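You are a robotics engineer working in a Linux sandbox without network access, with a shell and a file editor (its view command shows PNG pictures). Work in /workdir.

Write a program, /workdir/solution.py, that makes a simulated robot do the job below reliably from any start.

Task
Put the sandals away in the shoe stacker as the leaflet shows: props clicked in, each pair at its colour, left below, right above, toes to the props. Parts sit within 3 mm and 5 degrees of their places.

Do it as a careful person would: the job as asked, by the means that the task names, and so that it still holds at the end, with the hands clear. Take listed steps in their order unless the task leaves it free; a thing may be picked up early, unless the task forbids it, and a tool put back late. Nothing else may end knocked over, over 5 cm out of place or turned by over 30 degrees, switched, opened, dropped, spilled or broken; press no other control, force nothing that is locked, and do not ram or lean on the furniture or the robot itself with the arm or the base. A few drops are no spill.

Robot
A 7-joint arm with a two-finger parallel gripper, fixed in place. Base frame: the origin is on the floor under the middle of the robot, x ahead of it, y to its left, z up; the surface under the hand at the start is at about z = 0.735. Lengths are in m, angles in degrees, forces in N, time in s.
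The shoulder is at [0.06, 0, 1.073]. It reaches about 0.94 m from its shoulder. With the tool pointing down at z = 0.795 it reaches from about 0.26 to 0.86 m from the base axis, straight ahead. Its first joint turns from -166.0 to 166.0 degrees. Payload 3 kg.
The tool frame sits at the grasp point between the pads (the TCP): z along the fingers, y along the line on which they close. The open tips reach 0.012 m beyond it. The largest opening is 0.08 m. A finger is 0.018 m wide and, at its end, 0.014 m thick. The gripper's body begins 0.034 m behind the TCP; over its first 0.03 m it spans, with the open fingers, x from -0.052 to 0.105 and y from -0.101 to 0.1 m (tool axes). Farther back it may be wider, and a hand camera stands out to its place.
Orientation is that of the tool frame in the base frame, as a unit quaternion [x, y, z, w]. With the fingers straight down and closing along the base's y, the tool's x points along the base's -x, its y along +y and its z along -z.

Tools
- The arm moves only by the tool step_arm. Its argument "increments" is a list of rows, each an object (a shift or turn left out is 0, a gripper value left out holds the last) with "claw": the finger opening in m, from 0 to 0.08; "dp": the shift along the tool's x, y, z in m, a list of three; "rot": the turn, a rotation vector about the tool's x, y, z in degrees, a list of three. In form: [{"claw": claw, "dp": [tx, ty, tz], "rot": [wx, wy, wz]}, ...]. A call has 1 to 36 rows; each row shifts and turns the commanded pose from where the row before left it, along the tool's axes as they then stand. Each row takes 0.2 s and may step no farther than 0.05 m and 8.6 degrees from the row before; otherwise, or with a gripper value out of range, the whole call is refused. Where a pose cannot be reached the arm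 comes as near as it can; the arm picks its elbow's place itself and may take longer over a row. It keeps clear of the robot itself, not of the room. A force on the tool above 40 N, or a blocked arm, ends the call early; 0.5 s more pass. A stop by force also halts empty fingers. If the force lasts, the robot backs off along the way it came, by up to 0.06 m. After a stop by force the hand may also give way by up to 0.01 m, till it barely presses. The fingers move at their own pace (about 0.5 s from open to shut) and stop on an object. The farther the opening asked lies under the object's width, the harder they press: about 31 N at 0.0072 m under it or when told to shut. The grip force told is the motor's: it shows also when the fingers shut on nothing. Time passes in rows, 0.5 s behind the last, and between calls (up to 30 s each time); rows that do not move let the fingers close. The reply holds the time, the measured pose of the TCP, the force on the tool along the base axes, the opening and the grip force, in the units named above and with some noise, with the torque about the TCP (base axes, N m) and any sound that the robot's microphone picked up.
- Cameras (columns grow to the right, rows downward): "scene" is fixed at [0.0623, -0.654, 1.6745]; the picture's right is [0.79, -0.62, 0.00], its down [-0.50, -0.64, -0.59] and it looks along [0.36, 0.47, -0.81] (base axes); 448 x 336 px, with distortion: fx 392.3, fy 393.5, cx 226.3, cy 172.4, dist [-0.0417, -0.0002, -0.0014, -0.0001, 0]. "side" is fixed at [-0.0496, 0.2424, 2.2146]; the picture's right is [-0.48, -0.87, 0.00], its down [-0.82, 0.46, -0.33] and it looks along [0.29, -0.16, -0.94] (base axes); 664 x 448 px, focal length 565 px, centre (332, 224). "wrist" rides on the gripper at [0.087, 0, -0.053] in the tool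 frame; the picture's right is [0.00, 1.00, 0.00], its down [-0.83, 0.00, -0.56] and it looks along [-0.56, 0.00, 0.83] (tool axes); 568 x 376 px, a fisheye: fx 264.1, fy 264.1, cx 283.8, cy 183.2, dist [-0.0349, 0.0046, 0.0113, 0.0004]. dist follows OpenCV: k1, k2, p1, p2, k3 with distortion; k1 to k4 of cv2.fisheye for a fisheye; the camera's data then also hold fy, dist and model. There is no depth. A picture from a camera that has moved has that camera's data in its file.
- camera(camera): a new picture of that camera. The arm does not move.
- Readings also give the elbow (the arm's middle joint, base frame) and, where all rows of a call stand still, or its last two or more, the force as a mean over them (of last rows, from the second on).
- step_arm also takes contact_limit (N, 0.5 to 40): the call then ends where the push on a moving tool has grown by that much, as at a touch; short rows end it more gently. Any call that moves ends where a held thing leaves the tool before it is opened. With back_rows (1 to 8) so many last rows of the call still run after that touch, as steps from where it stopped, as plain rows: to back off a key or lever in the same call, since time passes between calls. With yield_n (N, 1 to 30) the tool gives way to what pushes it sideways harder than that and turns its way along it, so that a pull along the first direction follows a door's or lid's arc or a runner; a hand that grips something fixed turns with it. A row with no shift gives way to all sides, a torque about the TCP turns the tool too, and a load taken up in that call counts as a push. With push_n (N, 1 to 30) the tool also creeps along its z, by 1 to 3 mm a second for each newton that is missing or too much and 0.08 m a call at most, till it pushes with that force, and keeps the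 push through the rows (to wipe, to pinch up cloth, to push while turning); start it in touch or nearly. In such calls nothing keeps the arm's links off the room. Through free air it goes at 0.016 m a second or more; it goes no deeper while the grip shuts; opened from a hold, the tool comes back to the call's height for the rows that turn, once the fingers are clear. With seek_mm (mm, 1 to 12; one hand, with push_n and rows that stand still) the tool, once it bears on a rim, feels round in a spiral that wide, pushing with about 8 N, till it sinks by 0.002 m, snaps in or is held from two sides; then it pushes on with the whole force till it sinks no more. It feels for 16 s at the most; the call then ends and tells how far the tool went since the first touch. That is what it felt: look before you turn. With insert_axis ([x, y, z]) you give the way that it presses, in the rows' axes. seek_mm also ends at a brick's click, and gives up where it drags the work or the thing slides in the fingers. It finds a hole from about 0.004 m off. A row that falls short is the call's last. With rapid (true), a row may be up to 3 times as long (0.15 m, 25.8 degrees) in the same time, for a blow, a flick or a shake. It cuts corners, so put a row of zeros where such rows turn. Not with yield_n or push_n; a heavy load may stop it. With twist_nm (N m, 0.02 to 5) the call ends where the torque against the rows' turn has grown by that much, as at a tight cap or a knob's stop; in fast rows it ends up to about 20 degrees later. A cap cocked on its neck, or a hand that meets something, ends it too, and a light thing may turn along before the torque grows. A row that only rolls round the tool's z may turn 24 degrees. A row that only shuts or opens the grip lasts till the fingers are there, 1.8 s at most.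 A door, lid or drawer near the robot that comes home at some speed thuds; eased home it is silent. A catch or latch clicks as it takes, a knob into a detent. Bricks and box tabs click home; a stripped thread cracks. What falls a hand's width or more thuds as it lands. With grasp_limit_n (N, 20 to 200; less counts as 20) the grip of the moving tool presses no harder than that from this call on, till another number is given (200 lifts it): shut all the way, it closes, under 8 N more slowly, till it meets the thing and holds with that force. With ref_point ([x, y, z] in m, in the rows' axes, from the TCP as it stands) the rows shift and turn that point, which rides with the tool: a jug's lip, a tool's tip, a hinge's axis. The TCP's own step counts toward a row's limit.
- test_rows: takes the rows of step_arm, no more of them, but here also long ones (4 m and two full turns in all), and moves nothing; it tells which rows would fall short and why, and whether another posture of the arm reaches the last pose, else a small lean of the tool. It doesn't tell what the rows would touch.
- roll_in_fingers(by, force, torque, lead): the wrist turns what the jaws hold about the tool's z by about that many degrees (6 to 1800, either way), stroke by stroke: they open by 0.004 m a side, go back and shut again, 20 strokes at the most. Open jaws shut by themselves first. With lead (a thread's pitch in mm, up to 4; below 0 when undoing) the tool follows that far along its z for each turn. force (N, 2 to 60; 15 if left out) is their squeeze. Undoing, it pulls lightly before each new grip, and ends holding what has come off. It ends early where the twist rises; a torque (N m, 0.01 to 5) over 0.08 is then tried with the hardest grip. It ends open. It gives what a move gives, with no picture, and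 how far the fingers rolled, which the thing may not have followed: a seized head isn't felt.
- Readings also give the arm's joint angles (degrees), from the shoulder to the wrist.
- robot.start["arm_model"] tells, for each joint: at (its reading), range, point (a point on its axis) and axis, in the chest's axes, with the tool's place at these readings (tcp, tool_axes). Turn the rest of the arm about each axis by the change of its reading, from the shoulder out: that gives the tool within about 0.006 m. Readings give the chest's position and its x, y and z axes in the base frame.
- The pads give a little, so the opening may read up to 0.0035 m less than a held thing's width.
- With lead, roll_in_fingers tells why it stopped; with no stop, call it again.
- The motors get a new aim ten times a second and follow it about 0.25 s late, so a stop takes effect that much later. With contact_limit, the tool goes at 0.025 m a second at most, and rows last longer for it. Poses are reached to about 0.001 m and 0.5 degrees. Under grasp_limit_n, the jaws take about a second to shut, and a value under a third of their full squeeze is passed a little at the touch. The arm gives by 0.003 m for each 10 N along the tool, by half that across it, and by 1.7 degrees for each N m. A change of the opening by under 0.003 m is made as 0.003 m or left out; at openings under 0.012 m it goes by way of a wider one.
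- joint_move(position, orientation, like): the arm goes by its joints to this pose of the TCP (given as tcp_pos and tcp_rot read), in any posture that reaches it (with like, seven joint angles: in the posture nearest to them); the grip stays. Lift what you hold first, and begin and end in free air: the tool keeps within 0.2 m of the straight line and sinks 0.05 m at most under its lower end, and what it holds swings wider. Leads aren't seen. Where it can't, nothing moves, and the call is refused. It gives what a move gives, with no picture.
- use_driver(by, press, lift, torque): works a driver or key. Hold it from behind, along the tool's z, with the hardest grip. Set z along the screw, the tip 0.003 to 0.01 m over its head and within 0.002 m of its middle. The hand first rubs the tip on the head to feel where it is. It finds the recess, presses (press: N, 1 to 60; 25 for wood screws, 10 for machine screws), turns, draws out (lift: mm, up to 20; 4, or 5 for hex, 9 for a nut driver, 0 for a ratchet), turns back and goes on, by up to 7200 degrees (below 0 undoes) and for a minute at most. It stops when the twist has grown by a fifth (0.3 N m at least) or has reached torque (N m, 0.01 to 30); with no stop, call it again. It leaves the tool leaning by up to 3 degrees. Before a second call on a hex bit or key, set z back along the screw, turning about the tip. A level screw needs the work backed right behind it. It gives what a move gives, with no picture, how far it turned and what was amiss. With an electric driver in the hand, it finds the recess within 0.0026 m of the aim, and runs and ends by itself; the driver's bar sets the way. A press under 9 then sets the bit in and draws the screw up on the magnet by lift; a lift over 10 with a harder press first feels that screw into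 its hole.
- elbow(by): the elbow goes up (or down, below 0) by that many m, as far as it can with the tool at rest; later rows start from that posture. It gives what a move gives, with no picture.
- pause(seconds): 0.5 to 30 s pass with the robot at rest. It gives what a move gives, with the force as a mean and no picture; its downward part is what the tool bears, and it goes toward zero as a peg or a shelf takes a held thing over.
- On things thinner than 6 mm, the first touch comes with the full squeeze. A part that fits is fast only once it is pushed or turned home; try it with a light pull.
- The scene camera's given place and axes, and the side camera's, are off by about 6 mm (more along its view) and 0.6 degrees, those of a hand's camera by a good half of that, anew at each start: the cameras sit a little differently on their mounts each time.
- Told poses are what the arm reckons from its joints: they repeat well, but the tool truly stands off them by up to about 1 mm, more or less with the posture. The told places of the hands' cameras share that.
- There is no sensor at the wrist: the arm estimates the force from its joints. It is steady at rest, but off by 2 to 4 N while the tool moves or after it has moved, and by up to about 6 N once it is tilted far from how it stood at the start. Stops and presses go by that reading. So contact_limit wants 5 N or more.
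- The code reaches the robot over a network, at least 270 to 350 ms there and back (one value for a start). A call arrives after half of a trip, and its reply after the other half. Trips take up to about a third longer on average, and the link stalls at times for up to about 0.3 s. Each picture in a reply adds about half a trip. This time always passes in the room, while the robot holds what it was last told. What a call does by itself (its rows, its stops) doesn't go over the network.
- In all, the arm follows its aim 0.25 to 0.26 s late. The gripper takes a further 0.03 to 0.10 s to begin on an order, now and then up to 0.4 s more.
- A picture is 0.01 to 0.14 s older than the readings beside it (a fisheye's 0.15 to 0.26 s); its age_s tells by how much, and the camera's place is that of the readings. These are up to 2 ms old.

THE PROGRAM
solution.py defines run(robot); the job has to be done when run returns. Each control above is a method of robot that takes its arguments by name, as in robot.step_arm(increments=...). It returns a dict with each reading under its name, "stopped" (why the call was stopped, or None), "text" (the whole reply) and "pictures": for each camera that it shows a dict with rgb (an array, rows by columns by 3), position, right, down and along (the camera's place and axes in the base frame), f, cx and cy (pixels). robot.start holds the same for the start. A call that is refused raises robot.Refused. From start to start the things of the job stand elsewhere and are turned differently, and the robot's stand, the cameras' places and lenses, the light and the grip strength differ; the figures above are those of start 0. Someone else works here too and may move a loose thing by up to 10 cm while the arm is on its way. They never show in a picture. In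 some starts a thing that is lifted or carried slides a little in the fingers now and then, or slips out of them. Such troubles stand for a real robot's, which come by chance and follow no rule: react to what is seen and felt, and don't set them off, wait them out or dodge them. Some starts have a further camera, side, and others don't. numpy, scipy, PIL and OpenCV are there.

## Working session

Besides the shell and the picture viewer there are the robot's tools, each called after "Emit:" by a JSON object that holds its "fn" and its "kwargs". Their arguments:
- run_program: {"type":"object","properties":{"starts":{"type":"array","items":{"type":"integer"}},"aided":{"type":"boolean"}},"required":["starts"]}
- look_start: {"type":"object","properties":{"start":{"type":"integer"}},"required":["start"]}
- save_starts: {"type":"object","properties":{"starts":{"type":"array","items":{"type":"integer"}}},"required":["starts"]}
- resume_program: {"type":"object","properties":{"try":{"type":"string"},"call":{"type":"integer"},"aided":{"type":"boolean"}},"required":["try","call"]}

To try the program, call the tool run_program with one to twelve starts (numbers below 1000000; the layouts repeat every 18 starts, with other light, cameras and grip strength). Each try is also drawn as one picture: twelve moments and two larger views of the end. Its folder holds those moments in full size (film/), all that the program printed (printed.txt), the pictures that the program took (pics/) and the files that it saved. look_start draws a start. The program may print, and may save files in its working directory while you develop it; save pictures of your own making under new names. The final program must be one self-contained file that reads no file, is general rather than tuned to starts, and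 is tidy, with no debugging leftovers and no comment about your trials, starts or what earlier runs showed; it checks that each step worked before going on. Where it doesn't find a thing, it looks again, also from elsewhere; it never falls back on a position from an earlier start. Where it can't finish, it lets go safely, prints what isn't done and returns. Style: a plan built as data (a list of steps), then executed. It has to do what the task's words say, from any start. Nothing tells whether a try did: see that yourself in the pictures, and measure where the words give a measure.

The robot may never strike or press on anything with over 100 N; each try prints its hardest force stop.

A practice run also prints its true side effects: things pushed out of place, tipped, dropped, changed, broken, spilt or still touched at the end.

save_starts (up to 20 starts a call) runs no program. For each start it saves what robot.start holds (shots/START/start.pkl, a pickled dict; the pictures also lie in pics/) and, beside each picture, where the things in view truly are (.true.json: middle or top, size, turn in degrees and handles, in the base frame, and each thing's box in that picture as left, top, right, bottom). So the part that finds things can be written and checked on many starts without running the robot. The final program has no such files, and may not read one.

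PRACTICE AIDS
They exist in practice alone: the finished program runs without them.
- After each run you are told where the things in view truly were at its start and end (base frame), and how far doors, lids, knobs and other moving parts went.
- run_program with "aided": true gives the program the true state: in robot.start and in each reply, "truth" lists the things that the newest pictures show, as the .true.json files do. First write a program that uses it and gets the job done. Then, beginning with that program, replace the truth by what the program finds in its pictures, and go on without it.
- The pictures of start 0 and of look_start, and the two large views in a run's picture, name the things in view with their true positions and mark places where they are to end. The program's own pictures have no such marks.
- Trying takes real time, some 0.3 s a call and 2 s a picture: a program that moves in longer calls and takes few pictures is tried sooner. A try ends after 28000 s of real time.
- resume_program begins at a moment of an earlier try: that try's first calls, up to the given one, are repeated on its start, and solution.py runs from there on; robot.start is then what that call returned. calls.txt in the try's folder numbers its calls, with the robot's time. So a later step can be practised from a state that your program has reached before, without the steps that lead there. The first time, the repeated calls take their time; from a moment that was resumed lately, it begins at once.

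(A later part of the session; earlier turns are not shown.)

```bash
cd /workdir
for s in 1 3 5 7 15; do echo "#### $s"; grep -E "!!|LOST|MOVED|heard|left the tool|SKIP|40 N|TRUE prop" runs/005_start$s/printed.txt | cut -c1-175; done
```

```text
#### 1
    >> 31.6 ['heard: thud', 'stopped in row 4: the held thing left the tool; the commanded pose is ']
LOST [0.1458, 0.4676, 0.9218]
   TRUE prop [-153.44  200.11   22.5 ] -11.0 0 [0.743, 0.818]
    >> 65.1 ['the tool went since the first touch: [-0.0008, -0.0006, -0.0117]', 'heard: snap', 'stopped in row 8: it sank and bears again, or is held from two sides; ']
   TRUE prop [100.41   0.    37.5 ] 90.0 0 [0.757, 0.832]
    >> 97.3 ['the tool went since the first touch: [-0.0008, -0.001, -0.0119]', 'heard: snap', 'stopped in row 8: it sank and bears again, or is held from two sides; ']
   TRUE prop [101.12 -99.7   37.5 ] 90.0 0 [0.757, 0.832]
SKIP
SKIP
#### 3
    >> 43.3 ['the tool went since the first touch: [-0.0002, -0.0008, -0.0116]', 'heard: snap', 'stopped in row 8: it sank and bears again, or is held from two sides; ']
   TRUE prop [99.7 99.7 37.5] -90.0 0 [0.757, 0.832]
    >> 78.5 ['the tool went since the first touch: [-0.0003, -0.0004, -0.0011]', 'heard: snap', 'stopped in row 8: it sank and bears again, or is held from two sides; ']
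   TRUE prop [100.41   0.    37.5 ] 90.0 0 [0.757, 0.832]
    !! moved 123.9 deck prop [0.463, 0.523, 0.795] 135.0 -> [0.463, 0.519, 0.795] 134.0 0 tcp [0.533, 0.4486, 0.8071]
    >> 126.9 ['heard: pop']
   TRUE prop [  96.17 -103.24   38.5 ] 89.0 0 [0.758, 0.833]
SKIP
    >> 241.3 ['stopped in row 1: the held thing left the tool; the commanded pose is ']
LOST [0.533, 0.2923, 0.7944]
    !! moved 329.1 blue beach sandal [0.447, 0.365, 0.823] 46.0 -> [0.453, 0.371, 0.777] 47.0 0 tcp [0.4352, 0.3501, 0.8127]
#### 5
    >> 49.1 ['the tool went since the first touch: [-0.0013, -0.0006, -0.0011]', 'heard: snap', 'stopped in row 8: it sank and bears again, or is held from two sides; ']
   TRUE prop [100.  100.   37.5] -90.0 0 [0.757, 0.832]
   TRUE prop [98.   0.  38.5] 91.0 0 [0.758, 0.833]
    >> 135.8 ['the tool went since the first touch: [0.0018, -0.0008, -0.0129]', 'heard: snap', 'stopped in row 8: it sank and bears again, or is held from two sides; ']
   TRUE prop [  98.  -100.    37.5] 90.0 0 [0.757, 0.832]
    !! moved 145.5 red beach sandal [0.62, -0.324, 0.763] -99.0 -> [0.612, -0.3, 0.763] -95.0 0 tcp [0.6277, -0.3023, 0.8068]
MOVED {'name': 'red beach sandal', 'centre': [0.611, -0.295, 0.763], 'size': [0.16, 0.059, 0.04], 'yaw': -95.0, 'tilt': 0, 'foot_top_z': [0.743, 0.783]}
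#### 7
    >> 43.1 ['the tool went since the first touch: [-0.0008, 0.0009, -0.012]', 'heard: snap', 'stopped in row 8: it sank and bears again, or is held from two sides; ']
   TRUE prop [100.  100.   37.5] -90.0 0 [0.757, 0.832]
    >> 78.0 ['the tool went since the first touch: [-0.002, -0.0001, -0.0012]', 'heard: snap', 'stopped in row 8: it sank and bears again, or is held from two sides; ']
   TRUE prop [100.    0.   37.5] 90.0 0 [0.757, 0.832]
    >> 108.5 ['the tool went since the first touch: [-0.0008, 0.0003, -0.0118]', 'heard: snap', 'stopped in row 8: it sank and bears again, or is held from two sides; ']
   TRUE prop [  99.  -101.    37.5] 90.0 0 [0.757, 0.832]
SKIP
    >> 180.5 ['stopped in row 3: the held thing left the tool; the commanded pose is ']
LOST [0.5322, 0.3079, 0.883]
    >> 305.8 ['stopped in row 3: the force on the tool passed its limit at 40 N (the ']
#### 15
    >> 49.3 ['the tool went since the first touch: [-0.001, 0.0001, -0.0012]', 'heard: snap', 'stopped in row 8: it sank and bears again, or is held from two sides; ']
   TRUE prop [100.  100.   37.5] -90.0 0 [0.757, 0.832]
   TRUE prop [99.  -3.  38.5] 90.0 0 [0.758, 0.833]
    !! moved 147.1 deck prop [0.753, -0.01, 0.808] 89.0 -> [0.709, -0.014, 0.773] 90.0 102 tcp [0.7507, -0.0099, 0.8184]
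   TRUE prop [  62.  -106.    15.5] 90.0 102 [0.757, 0.789]
SKIP
SKIP
    !! moved 297.1 stacker deck [0.653, 0.19, 0.818] -89.0 -> [0.65, 0.202, 0.82] -94.0 14 tcp [0.6056, 0.1893, 0.8218]
    !! moved 298.8 red beach sandal [0.621, 0.203, 0.832] -4.0 -> [0.622, 0.197, 0.829] -4.0 18 tcp [0.6019, 0.1861, 0.8844]
```

```bash
cd /workdir && ls -la && cat lib1.py && cat aided1.py
```

```text
total 112
drwxr-xr-x  7 agent agent 4096 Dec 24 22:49 .
drwxr-xr-x 22 root  root  4096 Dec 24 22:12 ..
-rw-r--r--  1 agent agent 8868 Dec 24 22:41 aided1.py
-rw-r--r--  1 agent agent 2502 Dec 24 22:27 boxfit.py
-rw-r--r--  1 agent agent  248 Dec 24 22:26 cal0.npy
-rw-r--r--  1 agent agent 1507 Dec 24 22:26 cal0.py
-rw-r--r--  1 agent agent  896 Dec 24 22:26 d0.npy
-rw-r--r--  1 agent agent 1353 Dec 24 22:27 f1.py
-rw-r--r--  1 agent agent 1633 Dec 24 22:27 f2.py
-rw-r--r--  1 agent agent  575 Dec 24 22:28 f3.py
-rw-r--r--  1 agent agent 1742 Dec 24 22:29 f4.py
-rw-r--r--  1 agent agent 3255 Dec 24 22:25 geo.py
-rw-r--r--  1 agent agent 1644 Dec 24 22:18 lib0.py
-rw-r--r--  1 agent agent 4236 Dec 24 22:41 lib1.py
-rw-r--r--  1 agent agent  488 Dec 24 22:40 mont.py
drwxr-xr-x  2 agent agent 4096 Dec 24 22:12 pics
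drwxr-xr-x 11 agent agent 4096 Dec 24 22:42 runs
drwxr-xr-x 20 agent agent 4096 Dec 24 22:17 shots
-rw-r--r--  1 agent agent 8868 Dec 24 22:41 solution.py
drwxr-xr-x  3 agent agent 4096 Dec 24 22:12 start0
-rw-r--r--  1 agent agent  412 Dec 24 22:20 undist.py
drwxr-xr-x  2 agent agent 4096 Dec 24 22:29 v
import numpy as np, pickle
from scipy.spatial.transform import Rotation as Rot
np.set_printoptions(precision=2,suppress=True,linewidth=170)
def pose(p=(0,0,0),yaw=0,pitch=0,roll=0):
    T=np.eye(4); T[:3,:3]=Rot.from_euler('ZYX',[yaw,-pitch,roll],degrees=True).as_matrix(); T[:3,3]=p; return T
FLIP=np.diag([-1.,1,-1,1]); inv=np.linalg.inv
def up(T,h): T=T.copy(); T[2,3]+=h; return T
def atz(T,z): T=T.copy(); T[2,3]=z; return T
def wrap(a): return (a+180)%360-180
def head(T): return np.degrees(np.arctan2(T[0,1]*-1,T[1,1]))
def twist(T): return (head(T)-np.degrees(np.arctan2(T[1,3],T[0,3]-0.06))+135)%360-135
class Arm:
    def __init__(s,robot):
        s.r=robot; s.take(robot.start); s.aim=s.T.copy(); s.shots=[]; s.truth=robot.start.get('truth')
    def take(s,r):
        s.last=r; s.T=np.eye(4); s.T[:3,:3]=Rot.from_quat(r['tcp_rot']).as_matrix(); s.T[:3,3]=r['tcp_pos']
        extra=[l for l in r['text'].split('\n') if not l.startswith(('time','tcp_','ft_force','moment','grip_w','grasp_f','joint','elbow','chest','stops so','mean force'))]
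        if extra: print('    >>',r['time'],[e[:70] for e in extra])
        if r['stopped']:
            if 'lies on the row' in r['stopped'] and getattr(s,'path',None) is not None:
                A=s.aim.copy(); d=s.path[-1][:3,3]-s.path[0][:3,3]; d/=np.linalg.norm(d)+1e-12
                A[:3,3]+=d*((s.T[:3,3]-A[:3,3])@d); s.aim=A
            else: s.aim=s.T.copy()
        old=getattr(s,'truth',None)
        if r.get('truth'):
            s.truth=r['truth']
            if old and len(old)==len(s.truth):
                for o,n in zip(old,s.truth):
                    if o['name']==n['name'] and np.linalg.norm(np.subtract(o['centre'],n['centre']))>0.004 and np.linalg.norm(n['centre']-s.T[:3,3])>0.045: print('    !! moved',r['time'],n['name'],o['centre'],o['yaw'],'->',n['centre'],n['yaw'],n['tilt'],'tcp',r['tcp_pos'])
        return r
    def send(s,path,claw=None,**kw):
        rows=[];A=s.aim; s.path=[A]+path
        for B in path:
            D=inv(A)@B; row={'dp':D[:3,3].tolist(),'rot':Rot.from_matrix(D[:3,:3]).as_rotvec(degrees=True).tolist()}
            if claw is not None: row['claw']=claw
            rows.append(row);A=B
        for i in range(0,len(rows),36):
            s.aim=path[min(i+36,len(rows))-1]; s.take(s.r.step_arm(increments=rows[i:i+36],**kw))
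            if s.last['stopped']: break
        return s.last
    def go(s,B,step=0.035,ang=7,tag='',**kw):
        A=s.aim; az=lambda T:np.degrees(np.arctan2(T[1,3],T[0,3]-0.06))
        dy=twist(B)-twist(A)+wrap(az(B)-az(A))
        rv=Rot.from_matrix((pose(yaw=dy)@A)[:3,:3].T@B[:3,:3]).as_rotvec()
        n=int(max(1,np.ceil(np.linalg.norm(B[:3,3]-A[:3,3])/step),np.ceil((abs(dy)+np.degrees(np.linalg.norm(rv)))/ang)))
        path=[]
        for t in np.arange(1,n+1)/n:
            T=pose(yaw=dy*t)@A; T[:3,:3]=T[:3,:3]@Rot.from_rotvec(rv*t).as_matrix(); T[:3,3]=A[:3,3]+t*(B[:3,3]-A[:3,3]); path.append(T)
        s.send(path,**kw)
        if tag: s.show(tag,B)
    def err(s,B): return (s.T[:3,3]-B[:3,3])*1000,Rot.from_matrix(s.T[:3,:3]@B[:3,:3].T).as_rotvec(degrees=True)
    def show(s,tag,B):
        print(tag,s.last['time'],*s.err(B),'F',s.last['ft_force'],'w',s.last['grip_width'],s.last['grasp_force'],np.round(s.last['joint angles']).astype(int))
    def settle(s,B,n=3):
        for i in range(n):
            dp,dr=s.err(B)
            if np.linalg.norm(dp)<0.35 and np.linalg.norm(dr)<0.2: break
            A=s.aim.copy(); A[:3,3]-=dp/1000*0.8; A[:3,:3]=Rot.from_rotvec(-dr*0.8,degrees=True).as_matrix()@A[:3,:3]
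            if np.linalg.norm(dp)>20: break
            s.send([A]); s.show('   settle',B)
    def shift(s,d,**kw):
        B=s.aim.copy(); B[:3,3]+=d; s.go(B,**kw)
    def claw(s,w):
        s.take(s.r.step_arm(increments=[{'claw':w}])); print('   claw',w,s.last['grip_width'],s.last['grasp_force'],s.last['ft_force'])
    def snap(s,tag):
        r=s.r.camera(camera='wrist'); r['tag']=tag; r['T']=s.T.copy(); r['w']=s.last['grip_width']; s.shots.append(r); s.truth=r.get('truth'); return r
    def near(s,name,p):
        c=[t for t in s.truth if name in t['name']]
        return min(c,key=lambda t:np.linalg.norm(np.array(t['centre'])-p)) if c else None
import numpy as np, pickle
from scipy.spatial.transform import Rotation as Rot
np.set_printoptions(precision=2,suppress=True,linewidth=170)
def pose(p=(0,0,0),yaw=0,pitch=0,roll=0):
    T=np.eye(4); T[:3,:3]=Rot.from_euler('ZYX',[yaw,-pitch,roll],degrees=True).as_matrix(); T[:3,3]=p; return T
FLIP=np.diag([-1.,1,-1,1]); inv=np.linalg.inv
def up(T,h): T=T.copy(); T[2,3]+=h; return T
def atz(T,z): T=T.copy(); T[2,3]=z; return T
def wrap(a): return (a+180)%360-180
def head(T): return np.degrees(np.arctan2(T[0,1]*-1,T[1,1]))
def twist(T): return (head(T)-np.degrees(np.arctan2(T[1,3],T[0,3]-0.06))+135)%360-135
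class Arm:
    def __init__(s,robot):
        s.r=robot; s.take(robot.start); s.aim=s.T.copy(); s.shots=[]; s.truth=robot.start.get('truth')
    def take(s,r):
        s.last=r; s.T=np.eye(4); s.T[:3,:3]=Rot.from_quat(r['tcp_rot']).as_matrix(); s.T[:3,3]=r['tcp_pos']
        extra=[l for l in r['text'].split('\n') if not l.startswith(('time','tcp_','ft_force','moment','grip_w','grasp_f','joint','elbow','chest','stops so','mean force'))]
        if extra: print('    >>',r['time'],[e[:70] for e in extra])
        if r['stopped']:
            if 'lies on the row' in r['stopped'] and getattr(s,'path',None) is not None:
                A=s.aim.copy(); d=s.path[-1][:3,3]-s.path[0][:3,3]; d/=np.linalg.norm(d)+1e-12
                A[:3,3]+=d*((s.T[:3,3]-A[:3,3])@d); s.aim=A
            else: s.aim=s.T.copy()
        old=getattr(s,'truth',None)
        if r.get('truth'):
            s.truth=r['truth']
            if old and len(old)==len(s.truth):
                for o,n in zip(old,s.truth):
                    if o['name']==n['name'] and np.linalg.norm(np.subtract(o['centre'],n['centre']))>0.004 and np.linalg.norm(n['centre']-s.T[:3,3])>0.045: print('    !! moved',r['time'],n['name'],o['centre'],o['yaw'],'->',n['centre'],n['yaw'],n['tilt'],'tcp',r['tcp_pos'])
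        return r
    def send(s,path,claw=None,**kw):
        rows=[];A=s.aim; s.path=[A]+path
        for B in path:
            D=inv(A)@B; row={'dp':D[:3,3].tolist(),'rot':Rot.from_matrix(D[:3,:3]).as_rotvec(degrees=True).tolist()}
            if claw is not None: row['claw']=claw
            rows.append(row);A=B
        for i in range(0,len(rows),36):
            s.aim=path[min(i+36,len(rows))-1]; s.take(s.r.step_arm(increments=rows[i:i+36],**kw))
            if s.last['stopped']: break
        return s.last
    def go(s,B,step=0.035,ang=7,tag='',**kw):
        A=s.aim; az=lambda T:np.degrees(np.arctan2(T[1,3],T[0,3]-0.06))
        dy=twist(B)-twist(A)+wrap(az(B)-az(A))
        rv=Rot.from_matrix((pose(yaw=dy)@A)[:3,:3].T@B[:3,:3]).as_rotvec()
        n=int(max(1,np.ceil(np.linalg.norm(B[:3,3]-A[:3,3])/step),np.ceil((abs(dy)+np.degrees(np.linalg.norm(rv)))/ang)))
        path=[]
        for t in np.arange(1,n+1)/n:
            T=pose(yaw=dy*t)@A; T[:3,:3]=T[:3,:3]@Rot.from_rotvec(rv*t).as_matrix(); T[:3,3]=A[:3,3]+t*(B[:3,3]-A[:3,3]); path.append(T)
        s.send(path,**kw)
        if tag: s.show(tag,B)
    def err(s,B): return (s.T[:3,3]-B[:3,3])*1000,Rot.from_matrix(s.T[:3,:3]@B[:3,:3].T).as_rotvec(degrees=True)
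    def show(s,tag,B):
        print(tag,s.last['time'],*s.err(B),'F',s.last['ft_force'],'w',s.last['grip_width'],s.last['grasp_force'],np.round(s.last['joint angles']).astype(int))
    def settle(s,B,n=3):
        for i in range(n):
            dp,dr=s.err(B)
            if np.linalg.norm(dp)<0.35 and np.linalg.norm(dr)<0.2: break
            A=s.aim.copy(); A[:3,3]-=dp/1000*0.8; A[:3,:3]=Rot.from_rotvec(-dr*0.8,degrees=True).as_matrix()@A[:3,:3]
            if np.linalg.norm(dp)>20: break
            s.send([A]); s.show('   settle',B)
    def shift(s,d,**kw):
        B=s.aim.copy(); B[:3,3]+=d; s.go(B,**kw)
    def claw(s,w):
        s.take(s.r.step_arm(increments=[{'claw':w}])); print('   claw',w,s.last['grip_width'],s.last['grasp_force'],s.last['ft_force'])
    def snap(s,tag):
        r=s.r.camera(camera='wrist'); r['tag']=tag; r['T']=s.T.copy(); r['w']=s.last['grip_width']; s.shots.append(r); s.truth=r.get('truth'); return r
    def near(s,name,p):
        c=[t for t in s.truth if name in t['name']]
        return min(c,key=lambda t:np.linalg.norm(np.array(t['centre'])-p)) if c else None
def run(robot):
    a=Arm(robot)
    try: job(a)
    finally: pickle.dump(a.shots,open('shots.pkl','wb'))
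def job(a):
    a.go(pose((0.42,0.15,1.05),20,-20)@FLIP); a.snap('over')
    b=a.near('stacker base',0); yaw=b['yaw']+90; B=pose((*b['centre'][:2],0.7575),yaw)
    for i,(u,v,p) in enumerate([(0,0.3,-25),(0,-0.3,-25),(-0.03,0,-25)]):
        a.go(B@pose((u,v,0.24),0,p)@FLIP); a.snap('survey')
    things={}
    for s in a.shots:
        for t in s['truth']: things[(t['name'],tuple(t['centre']))]=t
    things=list(things.values())
    loc=lambda t:(inv(B)@np.r_[t['centre'],1])[:3]
    def inhand(tag,name):
        t=a.near(name,a.T[:3,3])
        if t: print('   inhand',tag,a.last['time'],(inv(a.T)@np.r_[t['centre'],1])[:3]*1000,round(wrap(t['yaw']-head(a.T))),t['tilt'],a.last['grip_width'],a.last['grasp_force'])
    def elbow():
        if abs(a.last['joint angles'][2])>35:
            q=a.last['joint angles']; a.take(a.r.elbow(by=0.3)); print('   elbow',q,a.last['joint angles'],a.err(a.aim)); a.aim=a.T.copy()
    def carry(name,t,G,hover,w,turn=0):
        a.go(atz(a.aim,max(0.9,a.aim[2,3])))
        for k in range(3):
            O=pose((*t['centre'][:2],t['foot_top_z'][0]),t['yaw']+turn); T=O@G@FLIP
            if name=='prop' and not -90<twist(T)<90: O=O@pose(yaw=180); T=O@G@FLIP
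            print('==',name,t['centre'],t['yaw'],'twist',twist(T))
            if not -112<twist(T)<202 or np.hypot(T[0,3]-0.06,T[1,3])>0.785: print('SKIP'); return False
            a.go(atz(T,0.89),claw=w,tag='above'); a.go(up(T,hover)); a.snap(name+' hover')
            t2=a.near(t['name'],np.array(t['centre']))
            if np.linalg.norm(np.subtract(t2['centre'],t['centre']))<0.002: break
            print('MOVED',t2); t=t2; a.go(atz(a.aim,0.9))
        a.go(T,step=0.02,contact_limit=8,tag='down')
        if a.last['stopped']: a.snap('blocked'); a.go(up(T,0.1)); return False
        a.claw(0.0); inhand('grip',t['name'])
        a.go(up(T,0.03),step=0.015); inhand('lift1',t['name']); a.go(atz(T,0.87+G[2,3])); inhand('lift2',t['name']); return True
    def report(name,p):
        t=a.near(name,p)
        if t: print('   TRUE',name,loc(t)*1000,wrap(t['yaw']-yaw),t['tilt'],t['foot_top_z'])
    def lost(name):
        if a.last['grip_width']<0.01:
            a.take(a.r.pause(seconds=1)); print('LOST',a.last['tcp_pos']); report(name,a.T[:3,3]); a.go(atz(a.aim,0.95),claw=0.08); a.snap('lost'); return True
    bays={'red':0.1,'yellow':0,'blue':-0.1}
    props=sorted([t for t in things if t['name']=='deck prop'],key=lambda t:-loc(t)[1])
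    for t,v in zip(props,bays.values()):
        G=pose((0,0,0.052))
        if not carry('prop',t,G,0.045,0.08,90) or lost('prop'): continue
        T=B@pose((0.101,v,0))@G@FLIP
        a.go(atz(T,a.aim[2,3]),tag='over'); inhand('over','prop')
        if lost('prop'): continue
        elbow(); a.go(up(T,0.017),step=0.02); a.settle(up(T,0.017)); inhand('hover','prop'); a.snap('prop held')
        if lost('prop'): continue
        a.shift([0,0,-0.02],step=0.002,contact_limit=10); a.show('insert',T)
        a.take(a.r.step_arm(increments=[{}]*8,push_n=25,seek_mm=3)); a.show('push',T); a.aim=a.T.copy()
        a.claw(0.08); a.go(up(T,0.05),step=0.02); a.snap('prop done'); report('prop',T[:3,3])
    def sandal(col,side):
        c=sorted([t for t in things if t['name'].startswith(col)],key=lambda t:loc(t)[1])
        lefty={'red':0,'yellow':1,'blue':1}[col]
        return c[lefty if side>0 else 1-lefty]
    D=pose((0.0032,0,0.0446),0,12.8)
    def put(name,t,G,P,hover,w):
        if not carry(name,t,G,hover,w,90 if name=='deck' else 0) or lost(t['name']): return
        T=P@G@FLIP
        a.go(atz(T,max(a.aim[2,3],T[2,3]+0.04)),tag='over'); inhand('over',t['name'])
        if lost(t['name']): return
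        elbow(); a.go(up(T,0.02),step=0.02); a.settle(up(T,0.02)); inhand('hover',t['name']); a.snap(name+' held')
        if lost(t['name']): return
        a.shift([0,0,-0.022],step=0.003,contact_limit=6); a.show('down',T)
        a.claw(w); a.go(up(T,0.07),step=0.02); a.snap(name+' done'); report(t['name'],T[:3,3])
    for col,v in bays.items(): put('left',sandal(col,1),pose((-0.022,0.0025,0.0135)),B@pose((0,v,0)),0.05,0.07)
    decks=sorted([t for t in things if t['name']=='stacker deck'],key=lambda t:-loc(t)[1])
    for t,v in zip(decks,bays.values()): put('deck',t,pose((-0.015,0,0.0132)),B@pose((0,v,0))@D,0.05,0.076)
    for col,v in bays.items(): put('right',sandal(col,-1),pose((-0.022,-0.0025,0.0135)),B@pose((0,v,0))@D@pose((-0.0187,0,0.009)),0.05,0.07)
    a.go(atz(a.aim,1.0)); a.go(B@pose((-0.03,0,0.24),0,-25)@FLIP); a.snap('end')
```

```bash
cd /workdir && cat geo.py && cat cal0.py && cat boxfit.py && cat mont.py && ls runs runs/005_start1 && ls shots/0 shots/0/pics
```

```text
import numpy as np, cv2, pickle
from scipy.spatial.transform import Rotation as Rot
from scipy.optimize import least_squares
from scipy.ndimage import map_coordinates
class V:
    cal=np.zeros(6)
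    def __init__(s,p):
        s.p=p; s.rgb=p['rgb']; s.R0=np.array([p['right'],p['down'],p['along']]).T
        u,_,vt=np.linalg.svd(s.R0); s.R0=u@vt; s.c0=np.array(p['position'],float); s.d=np.zeros(6)
        s.im=cv2.GaussianBlur(s.rgb.astype(np.float32),(0,0),0.6)
    def pose(s,cal=None):
        cal=(V.cal if cal is None else cal)+s.d
        return s.R0@Rot.from_rotvec(cal[3:]).as_matrix(), s.c0+s.R0@cal[:3]
    def proj(s,P,cal=None):
        R,c=s.pose(cal); q=(np.asarray(P)-c)@R
        r=np.hypot(q[...,0],q[...,1])+1e-12; t=np.arctan2(r,q[...,2]); k=s.p['dist']; t2=t*t
        td=t*(1+t2*(k[0]+t2*(k[1]+t2*(k[2]+t2*k[3]))))
        return np.stack([s.p['cx']+s.p['f']*td*q[...,0]/r, s.p['cy']+s.p['fy']*td*q[...,1]/r],-1)
    def ray(s,uv):
        R,c=s.pose(); uv=np.asarray(uv,float)
        x=(uv[...,0]-s.p['cx'])/s.p['f']; y=(uv[...,1]-s.p['cy'])/s.p['fy']; td=np.hypot(x,y)+1e-12; t=td.copy(); k=s.p['dist']
        for _ in range(8):
            t2=t*t; t=td/(1+t2*(k[0]+t2*(k[1]+t2*(k[2]+t2*k[3]))))
        return c,np.stack([np.sin(t)*x/td,np.sin(t)*y/td,np.cos(t)],-1)@R.T
    def plane(s,o,a,b,ra,rb,res):
        A,B=np.meshgrid(np.arange(ra[0],ra[1],res),np.arange(rb[1],rb[0],-res))
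        uv=s.proj(np.array(o)+A[...,None]*np.array(a)+B[...,None]*np.array(b)).astype(np.float32)
        return cv2.remap(s.rgb[...,::-1].copy(),uv[...,0],uv[...,1],cv2.INTER_CUBIC)
def grid(im,ra,rb,res,step=0.01):
    im=im.copy()
    for a in np.arange(np.ceil(ra[0]/step-1e-6),ra[1]/step)*step:
        x=int(round((a-ra[0])/res)); im[::4,min(x,im.shape[1]-1)]=(0,255,0); cv2.putText(im,'%d'%round(a*1000),(x+1,10),0,0.35,(0,255,255))
    for b in np.arange(np.ceil(rb[0]/step-1e-6),rb[1]/step)*step:
        y=int(round((rb[1]-b)/res)); im[min(y,im.shape[0]-1),::4]=(0,255,0); cv2.putText(im,'%d'%round(b*1000),(0,y-1),0,0.35,(0,255,255))
    return im
def load(run): 
    S=pickle.load(open(f'runs/{run}/shots.pkl','rb')); return [V(s['pictures']['wrist']) for s in S],S
def rrect(cx,cy,hx,hy,r,step=0.004):
    P=[];N=[]
    for sx in (-1,1):
        for y in np.arange(-hy+r,hy-r+1e-9,step): P.append([cx+sx*hx,cy+y]);N.append([sx,0])
        for x in np.arange(-hx+r,hx-r+1e-9,step): P.append([cx+x,cy+sx*hy]);N.append([0,sx])
    return np.array(P),np.array(N,float)
def search(v,P,T,rng,fn=None,cal=None):
    "strongest colour edge across projected tangent"
    uv=v.proj(P,cal); t=v.proj(P+1e-4*T,cal)-uv; t/=np.linalg.norm(t,axis=1)[:,None]+1e-12; n=np.c_[-t[:,1],t[:,0]]
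    s=np.arange(-rng-1,rng+1.01,0.25); xy=uv[:,None]+s[None,:,None]*n[:,None]
    pr=sum(cv2.remap(v.im,(xy[...,0]+k*t[:,None,0]).astype(np.float32),(xy[...,1]+k*t[:,None,1]).astype(np.float32),cv2.INTER_CUBIC) for k in(-1,0,1))/3
    g=np.linalg.norm(pr[:,4:]-pr[:,:-4],axis=2); ss=s[2:-2]
    i=np.clip(g.argmax(1),2,g.shape[1]-3); a,b,c=[g[np.arange(len(i)),i+k] for k in(-2,0,2)]
    off=ss[i]+0.5*np.clip(0.5*(a-c)/(a-2*b+c-1e-9),-1,1)
    ok=(b>6)&(abs(off)<rng)&(uv[:,0]>5)&(uv[:,0]<562)&(uv[:,1]>5)&(uv[:,1]<300)
    return uv+off[:,None]*n,n,ok
from geo import *
np.set_printoptions(precision=2,suppress=True,linewidth=150)
A,_=load('002_start0');B,_=load('003_start0')
views=A[6:13]+B[:9]
def model(x):
    P=[];T=[]
    for cy in (-0.1,0,0.1):
        for h,d in (((0.082,0.032),x[4:6]),((0.075,0.025),x[6:8])):
            p,n=rrect(0,cy,h[0],h[1],0.012)
            p=p+n*d+np.array([0,cy*x[8]])
            P.append(np.c_[p,0*p[:,0]]);T.append(np.c_[-n[:,1],n[:,0],0*p[:,0]])
    R=Rot.from_rotvec([0,0,x[3]]).as_matrix()
    return np.vstack(P)@R.T+x[:3],np.vstack(T)@R.T
x=np.r_[0.497,-0.008,0.755,0,0,0,0,0,0,np.zeros(6)]
for rng in (4,3,2,2):
    P,T=model(x); M=[search(v,P,T,rng,cal=x[9:]) for v in views]
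    def res(x):
        P,_=model(x)
        return np.concatenate([((v.proj(P,x[9:])-q)*n).sum(1)[ok] for v,(q,n,ok) in zip(views,M)]+[[x[8]*1e5]])
    r=least_squares(res,x,loss='soft_l1',f_scale=0.3,x_scale=1e-3); x=r.x
    print(x[:3]*1000,np.degrees(x[3]),x[4:8]*1000,x[8],x[9:12]*1000,np.degrees(x[12:]),np.median(abs(r.fun)))
V.cal=x[9:]; np.save('cal0.npy',x)
P,T=model(x); D=[]
for v in views:
    d=np.zeros(6)
    for rng in (2,1.5):
        q,n,ok=search(v,P,T,rng,cal=V.cal+d)
        r=least_squares(lambda d:((v.proj(P,V.cal+d)-q)*n).sum(1)[ok],d,loss='cauchy',f_scale=0.2,x_scale=1e-3); d=r.x
    R,c=v.pose(); R2,c2=v.pose(V.cal+d); D.append(d)
    tcp=np.array([0,0.0425,0.0928])
    print((c2-c)*1000,np.degrees(R@d[3:]),'at tcp',(c2+R2@tcp-c-R@tcp)*1000,np.median(abs(r.fun)).round(2),ok.sum())
np.save('d0.npy',D)
from geo import *
np.set_printoptions(precision=2,suppress=True,linewidth=150)
def hidden(P,c,boxes,eps=3e-4):
    d=c-P; h=np.zeros(len(P),bool)
    for lo,hi in boxes:
        t0=(np.array(lo)+eps-P)/d; t1=(np.array(hi)-eps-P)/d
        a=np.minimum(t0,t1).max(1); b=np.maximum(t0,t1).min(1)
        h|=(b>np.maximum(a,0))&(a<1)
    return h
def segs(S,ns=None,step=0.002):
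    ns=ns or [max(2,int(np.linalg.norm(np.subtract(b,a))/step)) for a,b in S]
    P=[];T=[]
    for (a,b),n in zip(S,ns):
        a=np.array(a,float);b=np.array(b,float); L=np.linalg.norm(b-a); m=min(0.3,0.0015/L)
        P.append(a+np.linspace(m,1-m,n)[:,None]*(b-a)); T.append(np.tile((b-a)/L,(n,1)))
    return np.vstack(P),np.vstack(T),ns
def rect(x0,x1,y0,y1,z): return [((x0,y0,z),(x1,y0,z)),((x1,y0,z),(x1,y1,z)),((x1,y1,z),(x0,y1,z)),((x0,y1,z),(x0,y0,z))]
def posts(x0,x1,y0,y1,z0,z1): return [((x,y,z0),(x,y,z1)) for x in(x0,x1) for y in (y0,y1)]
def fit(views,fn,x,names,rngs=(4,3,2,1.5,1.5),out='v/a.png',show=(0,1,2,3),zoom=4,half=(110,75),at=None):
    x=np.array(x,float)/1000; ns=None; x0=x.copy()
    for rng in rngs:
        S,boxes,R,o=fn(x); P,T,ns=segs(S,ns); M=[]
        for v in views:
            q,n,ok=search(v,P@R.T+o,T@R.T,rng); ok&=~hidden(P,R.T@(v.pose()[1]-o),boxes); M.append((q,n,ok))
        def res(x):
            S,_,R,o=fn(x); P=segs(S,ns)[0]@R.T+o
            return np.concatenate([((v.proj(P)-q)*n).sum(1)[ok] for v,(q,n,ok) in zip(views,M)]+[(x-x0)*30])
        r=least_squares(res,x,loss='cauchy',f_scale=0.4,x_scale=1e-3); x=r.x
    print({k:round(float(a)*1000,1) for k,a in zip(names.split(),x)},np.median(abs(r.fun)).round(2))
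    S,boxes,R,o=fn(x); P,T,_=segs(S,None,0.0012); tiles=[]
    for i in show:
        v=views[i]; uv=v.proj(P@R.T+o)[~hidden(P,R.T@(v.pose()[1]-o),boxes)]
        c=(uv.mean(0) if at is None else v.proj(R@np.array(at)+o)); o2=np.clip((c-half).astype(int),0,[568-2*half[0],376-2*half[1]])
        im=cv2.resize(v.rgb[o2[1]:o2[1]+2*half[1],o2[0]:o2[0]+2*half[0],::-1],None,fx=zoom,fy=zoom,interpolation=cv2.INTER_CUBIC)
        im=np.clip(im*1.25,0,255).astype(np.uint8)
        for a in (uv-o2+0.5)*zoom-0.5: cv2.circle(im,tuple(np.round(a).astype(int)),1,(0,255,0),-1)
        tiles.append(im[::-1,::-1])
    cv2.imwrite(out,np.vstack([np.hstack(tiles[i:i+2]) for i in range(0,len(tiles),2)]))
    return x
A,SA=load('002_start0');B,SB=load('003_start0')
X=np.load('cal0.npy'); V.cal=X[9:]
BV=A[6:13]+B[:9]
for v,d in zip(BV,np.load('d0.npy')): v.d=d
import pickle,cv2,numpy as np,sys
S=pickle.load(open(f'runs/{sys.argv[1]}/shots.pkl','rb'))
if len(sys.argv)==2: print([(i,s['tag']) for i,s in enumerate(S)]); sys.exit()
ims=[]
for i in map(int,sys.argv[2:]):
    im=S[i]['pictures']['wrist']['rgb'][::-1,::-1,::-1][30:,30:-30].copy(); cv2.putText(im,f"{i} {S[i]['tag']}",(5,15),0,0.5,(0,0,255)); ims.append(im)
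while len(ims)%3: ims.append(ims[0]*0)
cv2.imwrite('v/a.png',np.vstack([np.hstack(ims[i:i+3]) for i in range(0,len(ims),3)]))
runs:
002_start0
003_start0
004_start0
005_start1
005_start12
005_start15
005_start3
005_start5
005_start7

runs/005_start1:
calls.txt
film
film.png
pics
printed.txt
shots.pkl
solution.py
shots/0:
pics
start.pkl

shots/0/pics:
000_scene.json
000_scene.png
000_scene.true.json
000_side.json
000_side.png
000_side.true.json
000_wrist.json
000_wrist.png
000_wrist.true.json
```

View /workdir/start0/pics/000_scene.png

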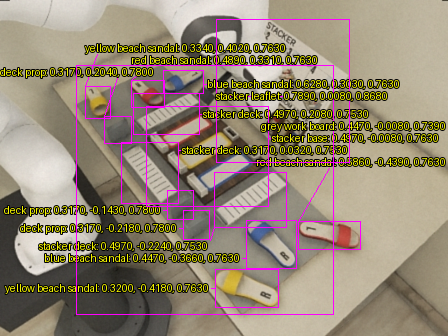

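View /workdir/runs/005_start1/film.png

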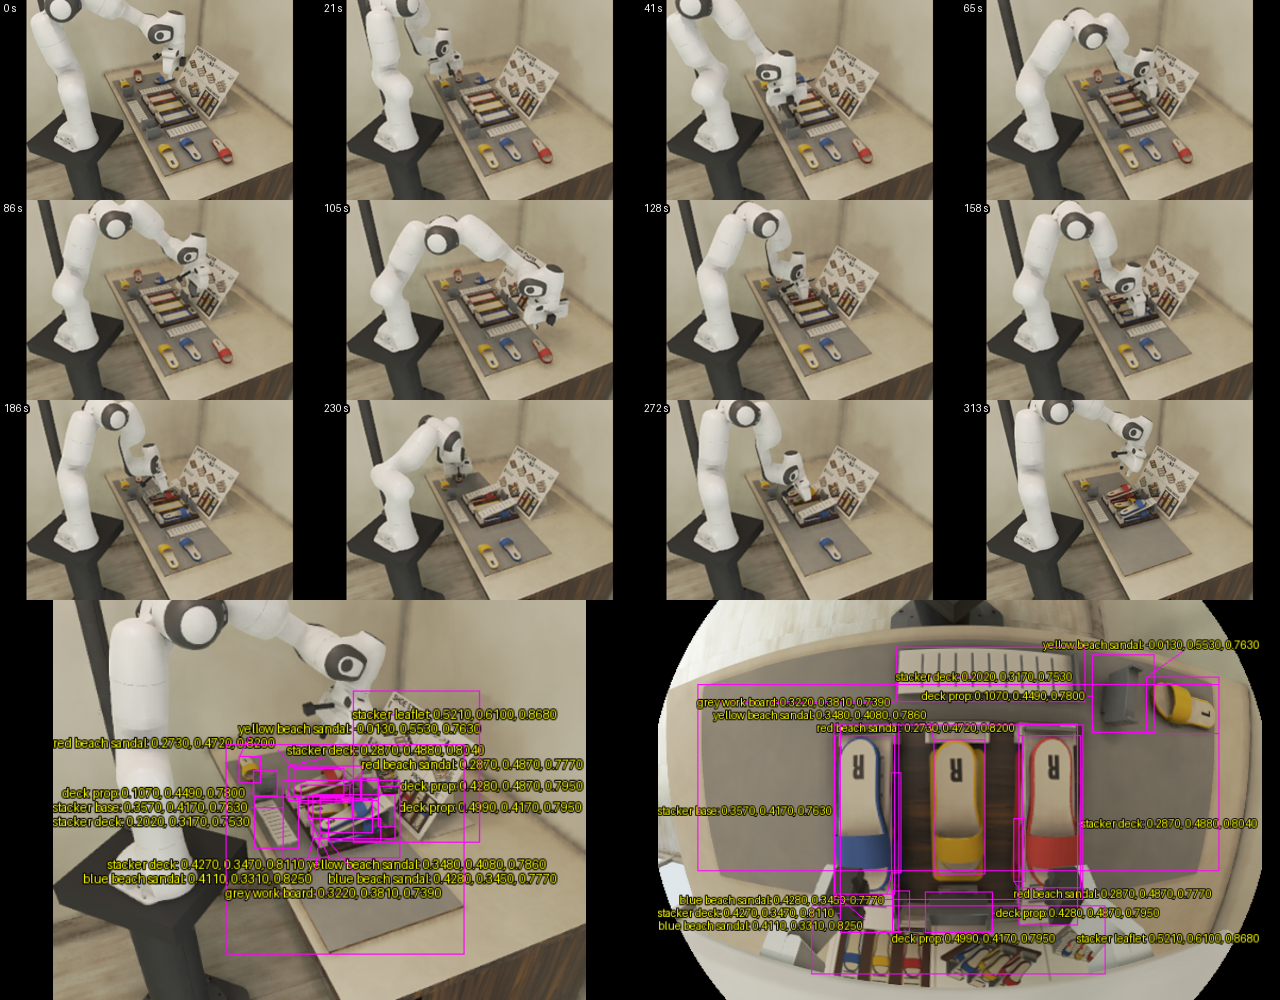

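```bash
cd /workdir && python3 mont.py 005_start1 && python3 mont.py 005_start1 0 1 2 3 4 5 && cat shots/0/pics/000_side.true.json | head -c 3500
```

```text
[(0, 'over'), (1, 'survey'), (2, 'survey'), (3, 'survey'), (4, 'prop hover'), (5, 'lost'), (6, 'prop hover'), (7, 'prop held'), (8, 'prop done'), (9, 'prop hover'), (10, 'prop held'), (11, 'prop done'), (12, 'left hover'), (13, 'left held'), (14, 'left done'), (15, 'left hover'), (16, 'left held'), (17, 'left done'), (18, 'deck hover'), (19, 'deck held'), (20, 'deck done'), (21, 'deck hover'), (22, 'deck held'), (23, 'deck done'), (24, 'right hover'), (25, 'right held'), (26, 'right done'), (27, 'right hover'), (28, 'right held'), (29, 'right done'), (30, 'right hover'), (31, 'right held'), (32, 'right done'), (33, 'end')]
{"time_s": 0.0, "things": [{"name": "red beach sandal", "centre": [0.586, -0.439, 0.763], "size": [0.16, 0.059, 0.04], "yaw": -51.0, "tilt": 0, "foot_top_z": [0.743, 0.783], "box": [413, 86, 443, 128]}, {"name": "stacker deck", "centre": [0.497, 0.208, 0.753], "size": [0.058, 0.222, 0.021], "yaw": -90.0, "tilt": 0, "foot_top_z": [0.743, 0.764], "box": [218, 196, 272, 273]}, {"name": "red beach sandal", "centre": [0.489, 0.331, 0.763], "size": [0.16, 0.059, 0.04], "yaw": -87.0, "tilt": 0, "foot_top_z": [0.743, 0.783], "box": [177, 236, 232, 276]}, {"name": "yellow beach sandal", "centre": [0.334, 0.402, 0.763], "size": [0.16, 0.059, 0.04], "yaw": -98.0, "tilt": 0, "foot_top_z": [0.743, 0.783], "box": [174, 302, 236, 336]}, {"name": "stacker deck", "centre": [0.317, 0.032, 0.753], "size": [0.058, 0.222, 0.021], "yaw": 180.0, "tilt": 0, "foot_top_z": [0.743, 0.764], "box": [291, 232, 374, 288]}, {"name": "yellow beach sandal", "centre": [0.32, -0.418, 0.763], "size": [0.16, 0.059, 0.04], "yaw": 118.0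, "tilt": 0, "foot_top_z": [0.743, 0.783], "box": [477, 161, 489, 176]}, {"name": "blue beach sandal", "centre": [0.628, 0.303, 0.763], "size": [0.16, 0.059, 0.04], "yaw": -178.0, "tilt": 0, "foot_top_z": [0.743, 0.783], "box": [176, 185, 211, 236]}, {"name": "stacker deck", "centre": [0.497, -0.224, 0.753], "size": [0.058, 0.222, 0.021], "yaw": -90.0, "tilt": 0, "foot_top_z": [0.743, 0.764], "box": [373, 172, 410, 201]}, {"name": "blue beach sandal", "centre": [0.447, -0.366, 0.763], "size": [0.16, 0.059, 0.04], "yaw": 91.0, "tilt": 0, "foot_top_z": [0.743, 0.783]}, {"name": "deck prop", "centre": [0.317, 0.204, 0.78], "size": [0.07, 0.016, 0.075], "yaw": 0.0, "tilt": 0, "foot_top_z": [0.743, 0.818], "box": [265, 270, 284, 301]}, {"name": "deck prop", "centre": [0.317, -0.143, 0.78], "size": [0.07, 0.016, 0.075], "yaw": 0.0, "tilt": 0, "foot_top_z": [0.743, 0.818], "box": [380, 209, 400, 240]}, {"name": "deck prop", "centre": [0.317, -0.218, 0.78], "size": [0.07, 0.016, 0.075], "yaw": 0.0, "tilt": 0, "foot_top_z": [0.743, 0.818], "box": [404, 196, 425, 228]}, {"name": "stacker base", "centre": [0.497, -0.008, 0.763], "size": [0.31, 0.235, 0.041], "yaw": -90.0, "tilt": 0, "foot_top_z": [0.743, 0.784], "box": [246, 141, 383, 260]}, {"name": "grey work board", "centre": [0.447, -0.008, 0.739], "size": [0.9, 0.35, 0.008], "yaw": -90.0, "tilt": 0, "foot_top_z": [0.735, 0.743], "box": [149, 102, 449, 349]}, {"name": "stacker leaflet", "centre": [0.789, 0.008, 0.868], "size": [0.42, 0.193, 0.265], "yaw": -92.0, "tilt": 0, "foot_top_z": [0.735, 1.0], "box": [166, 23, 332, 178]}]}
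```

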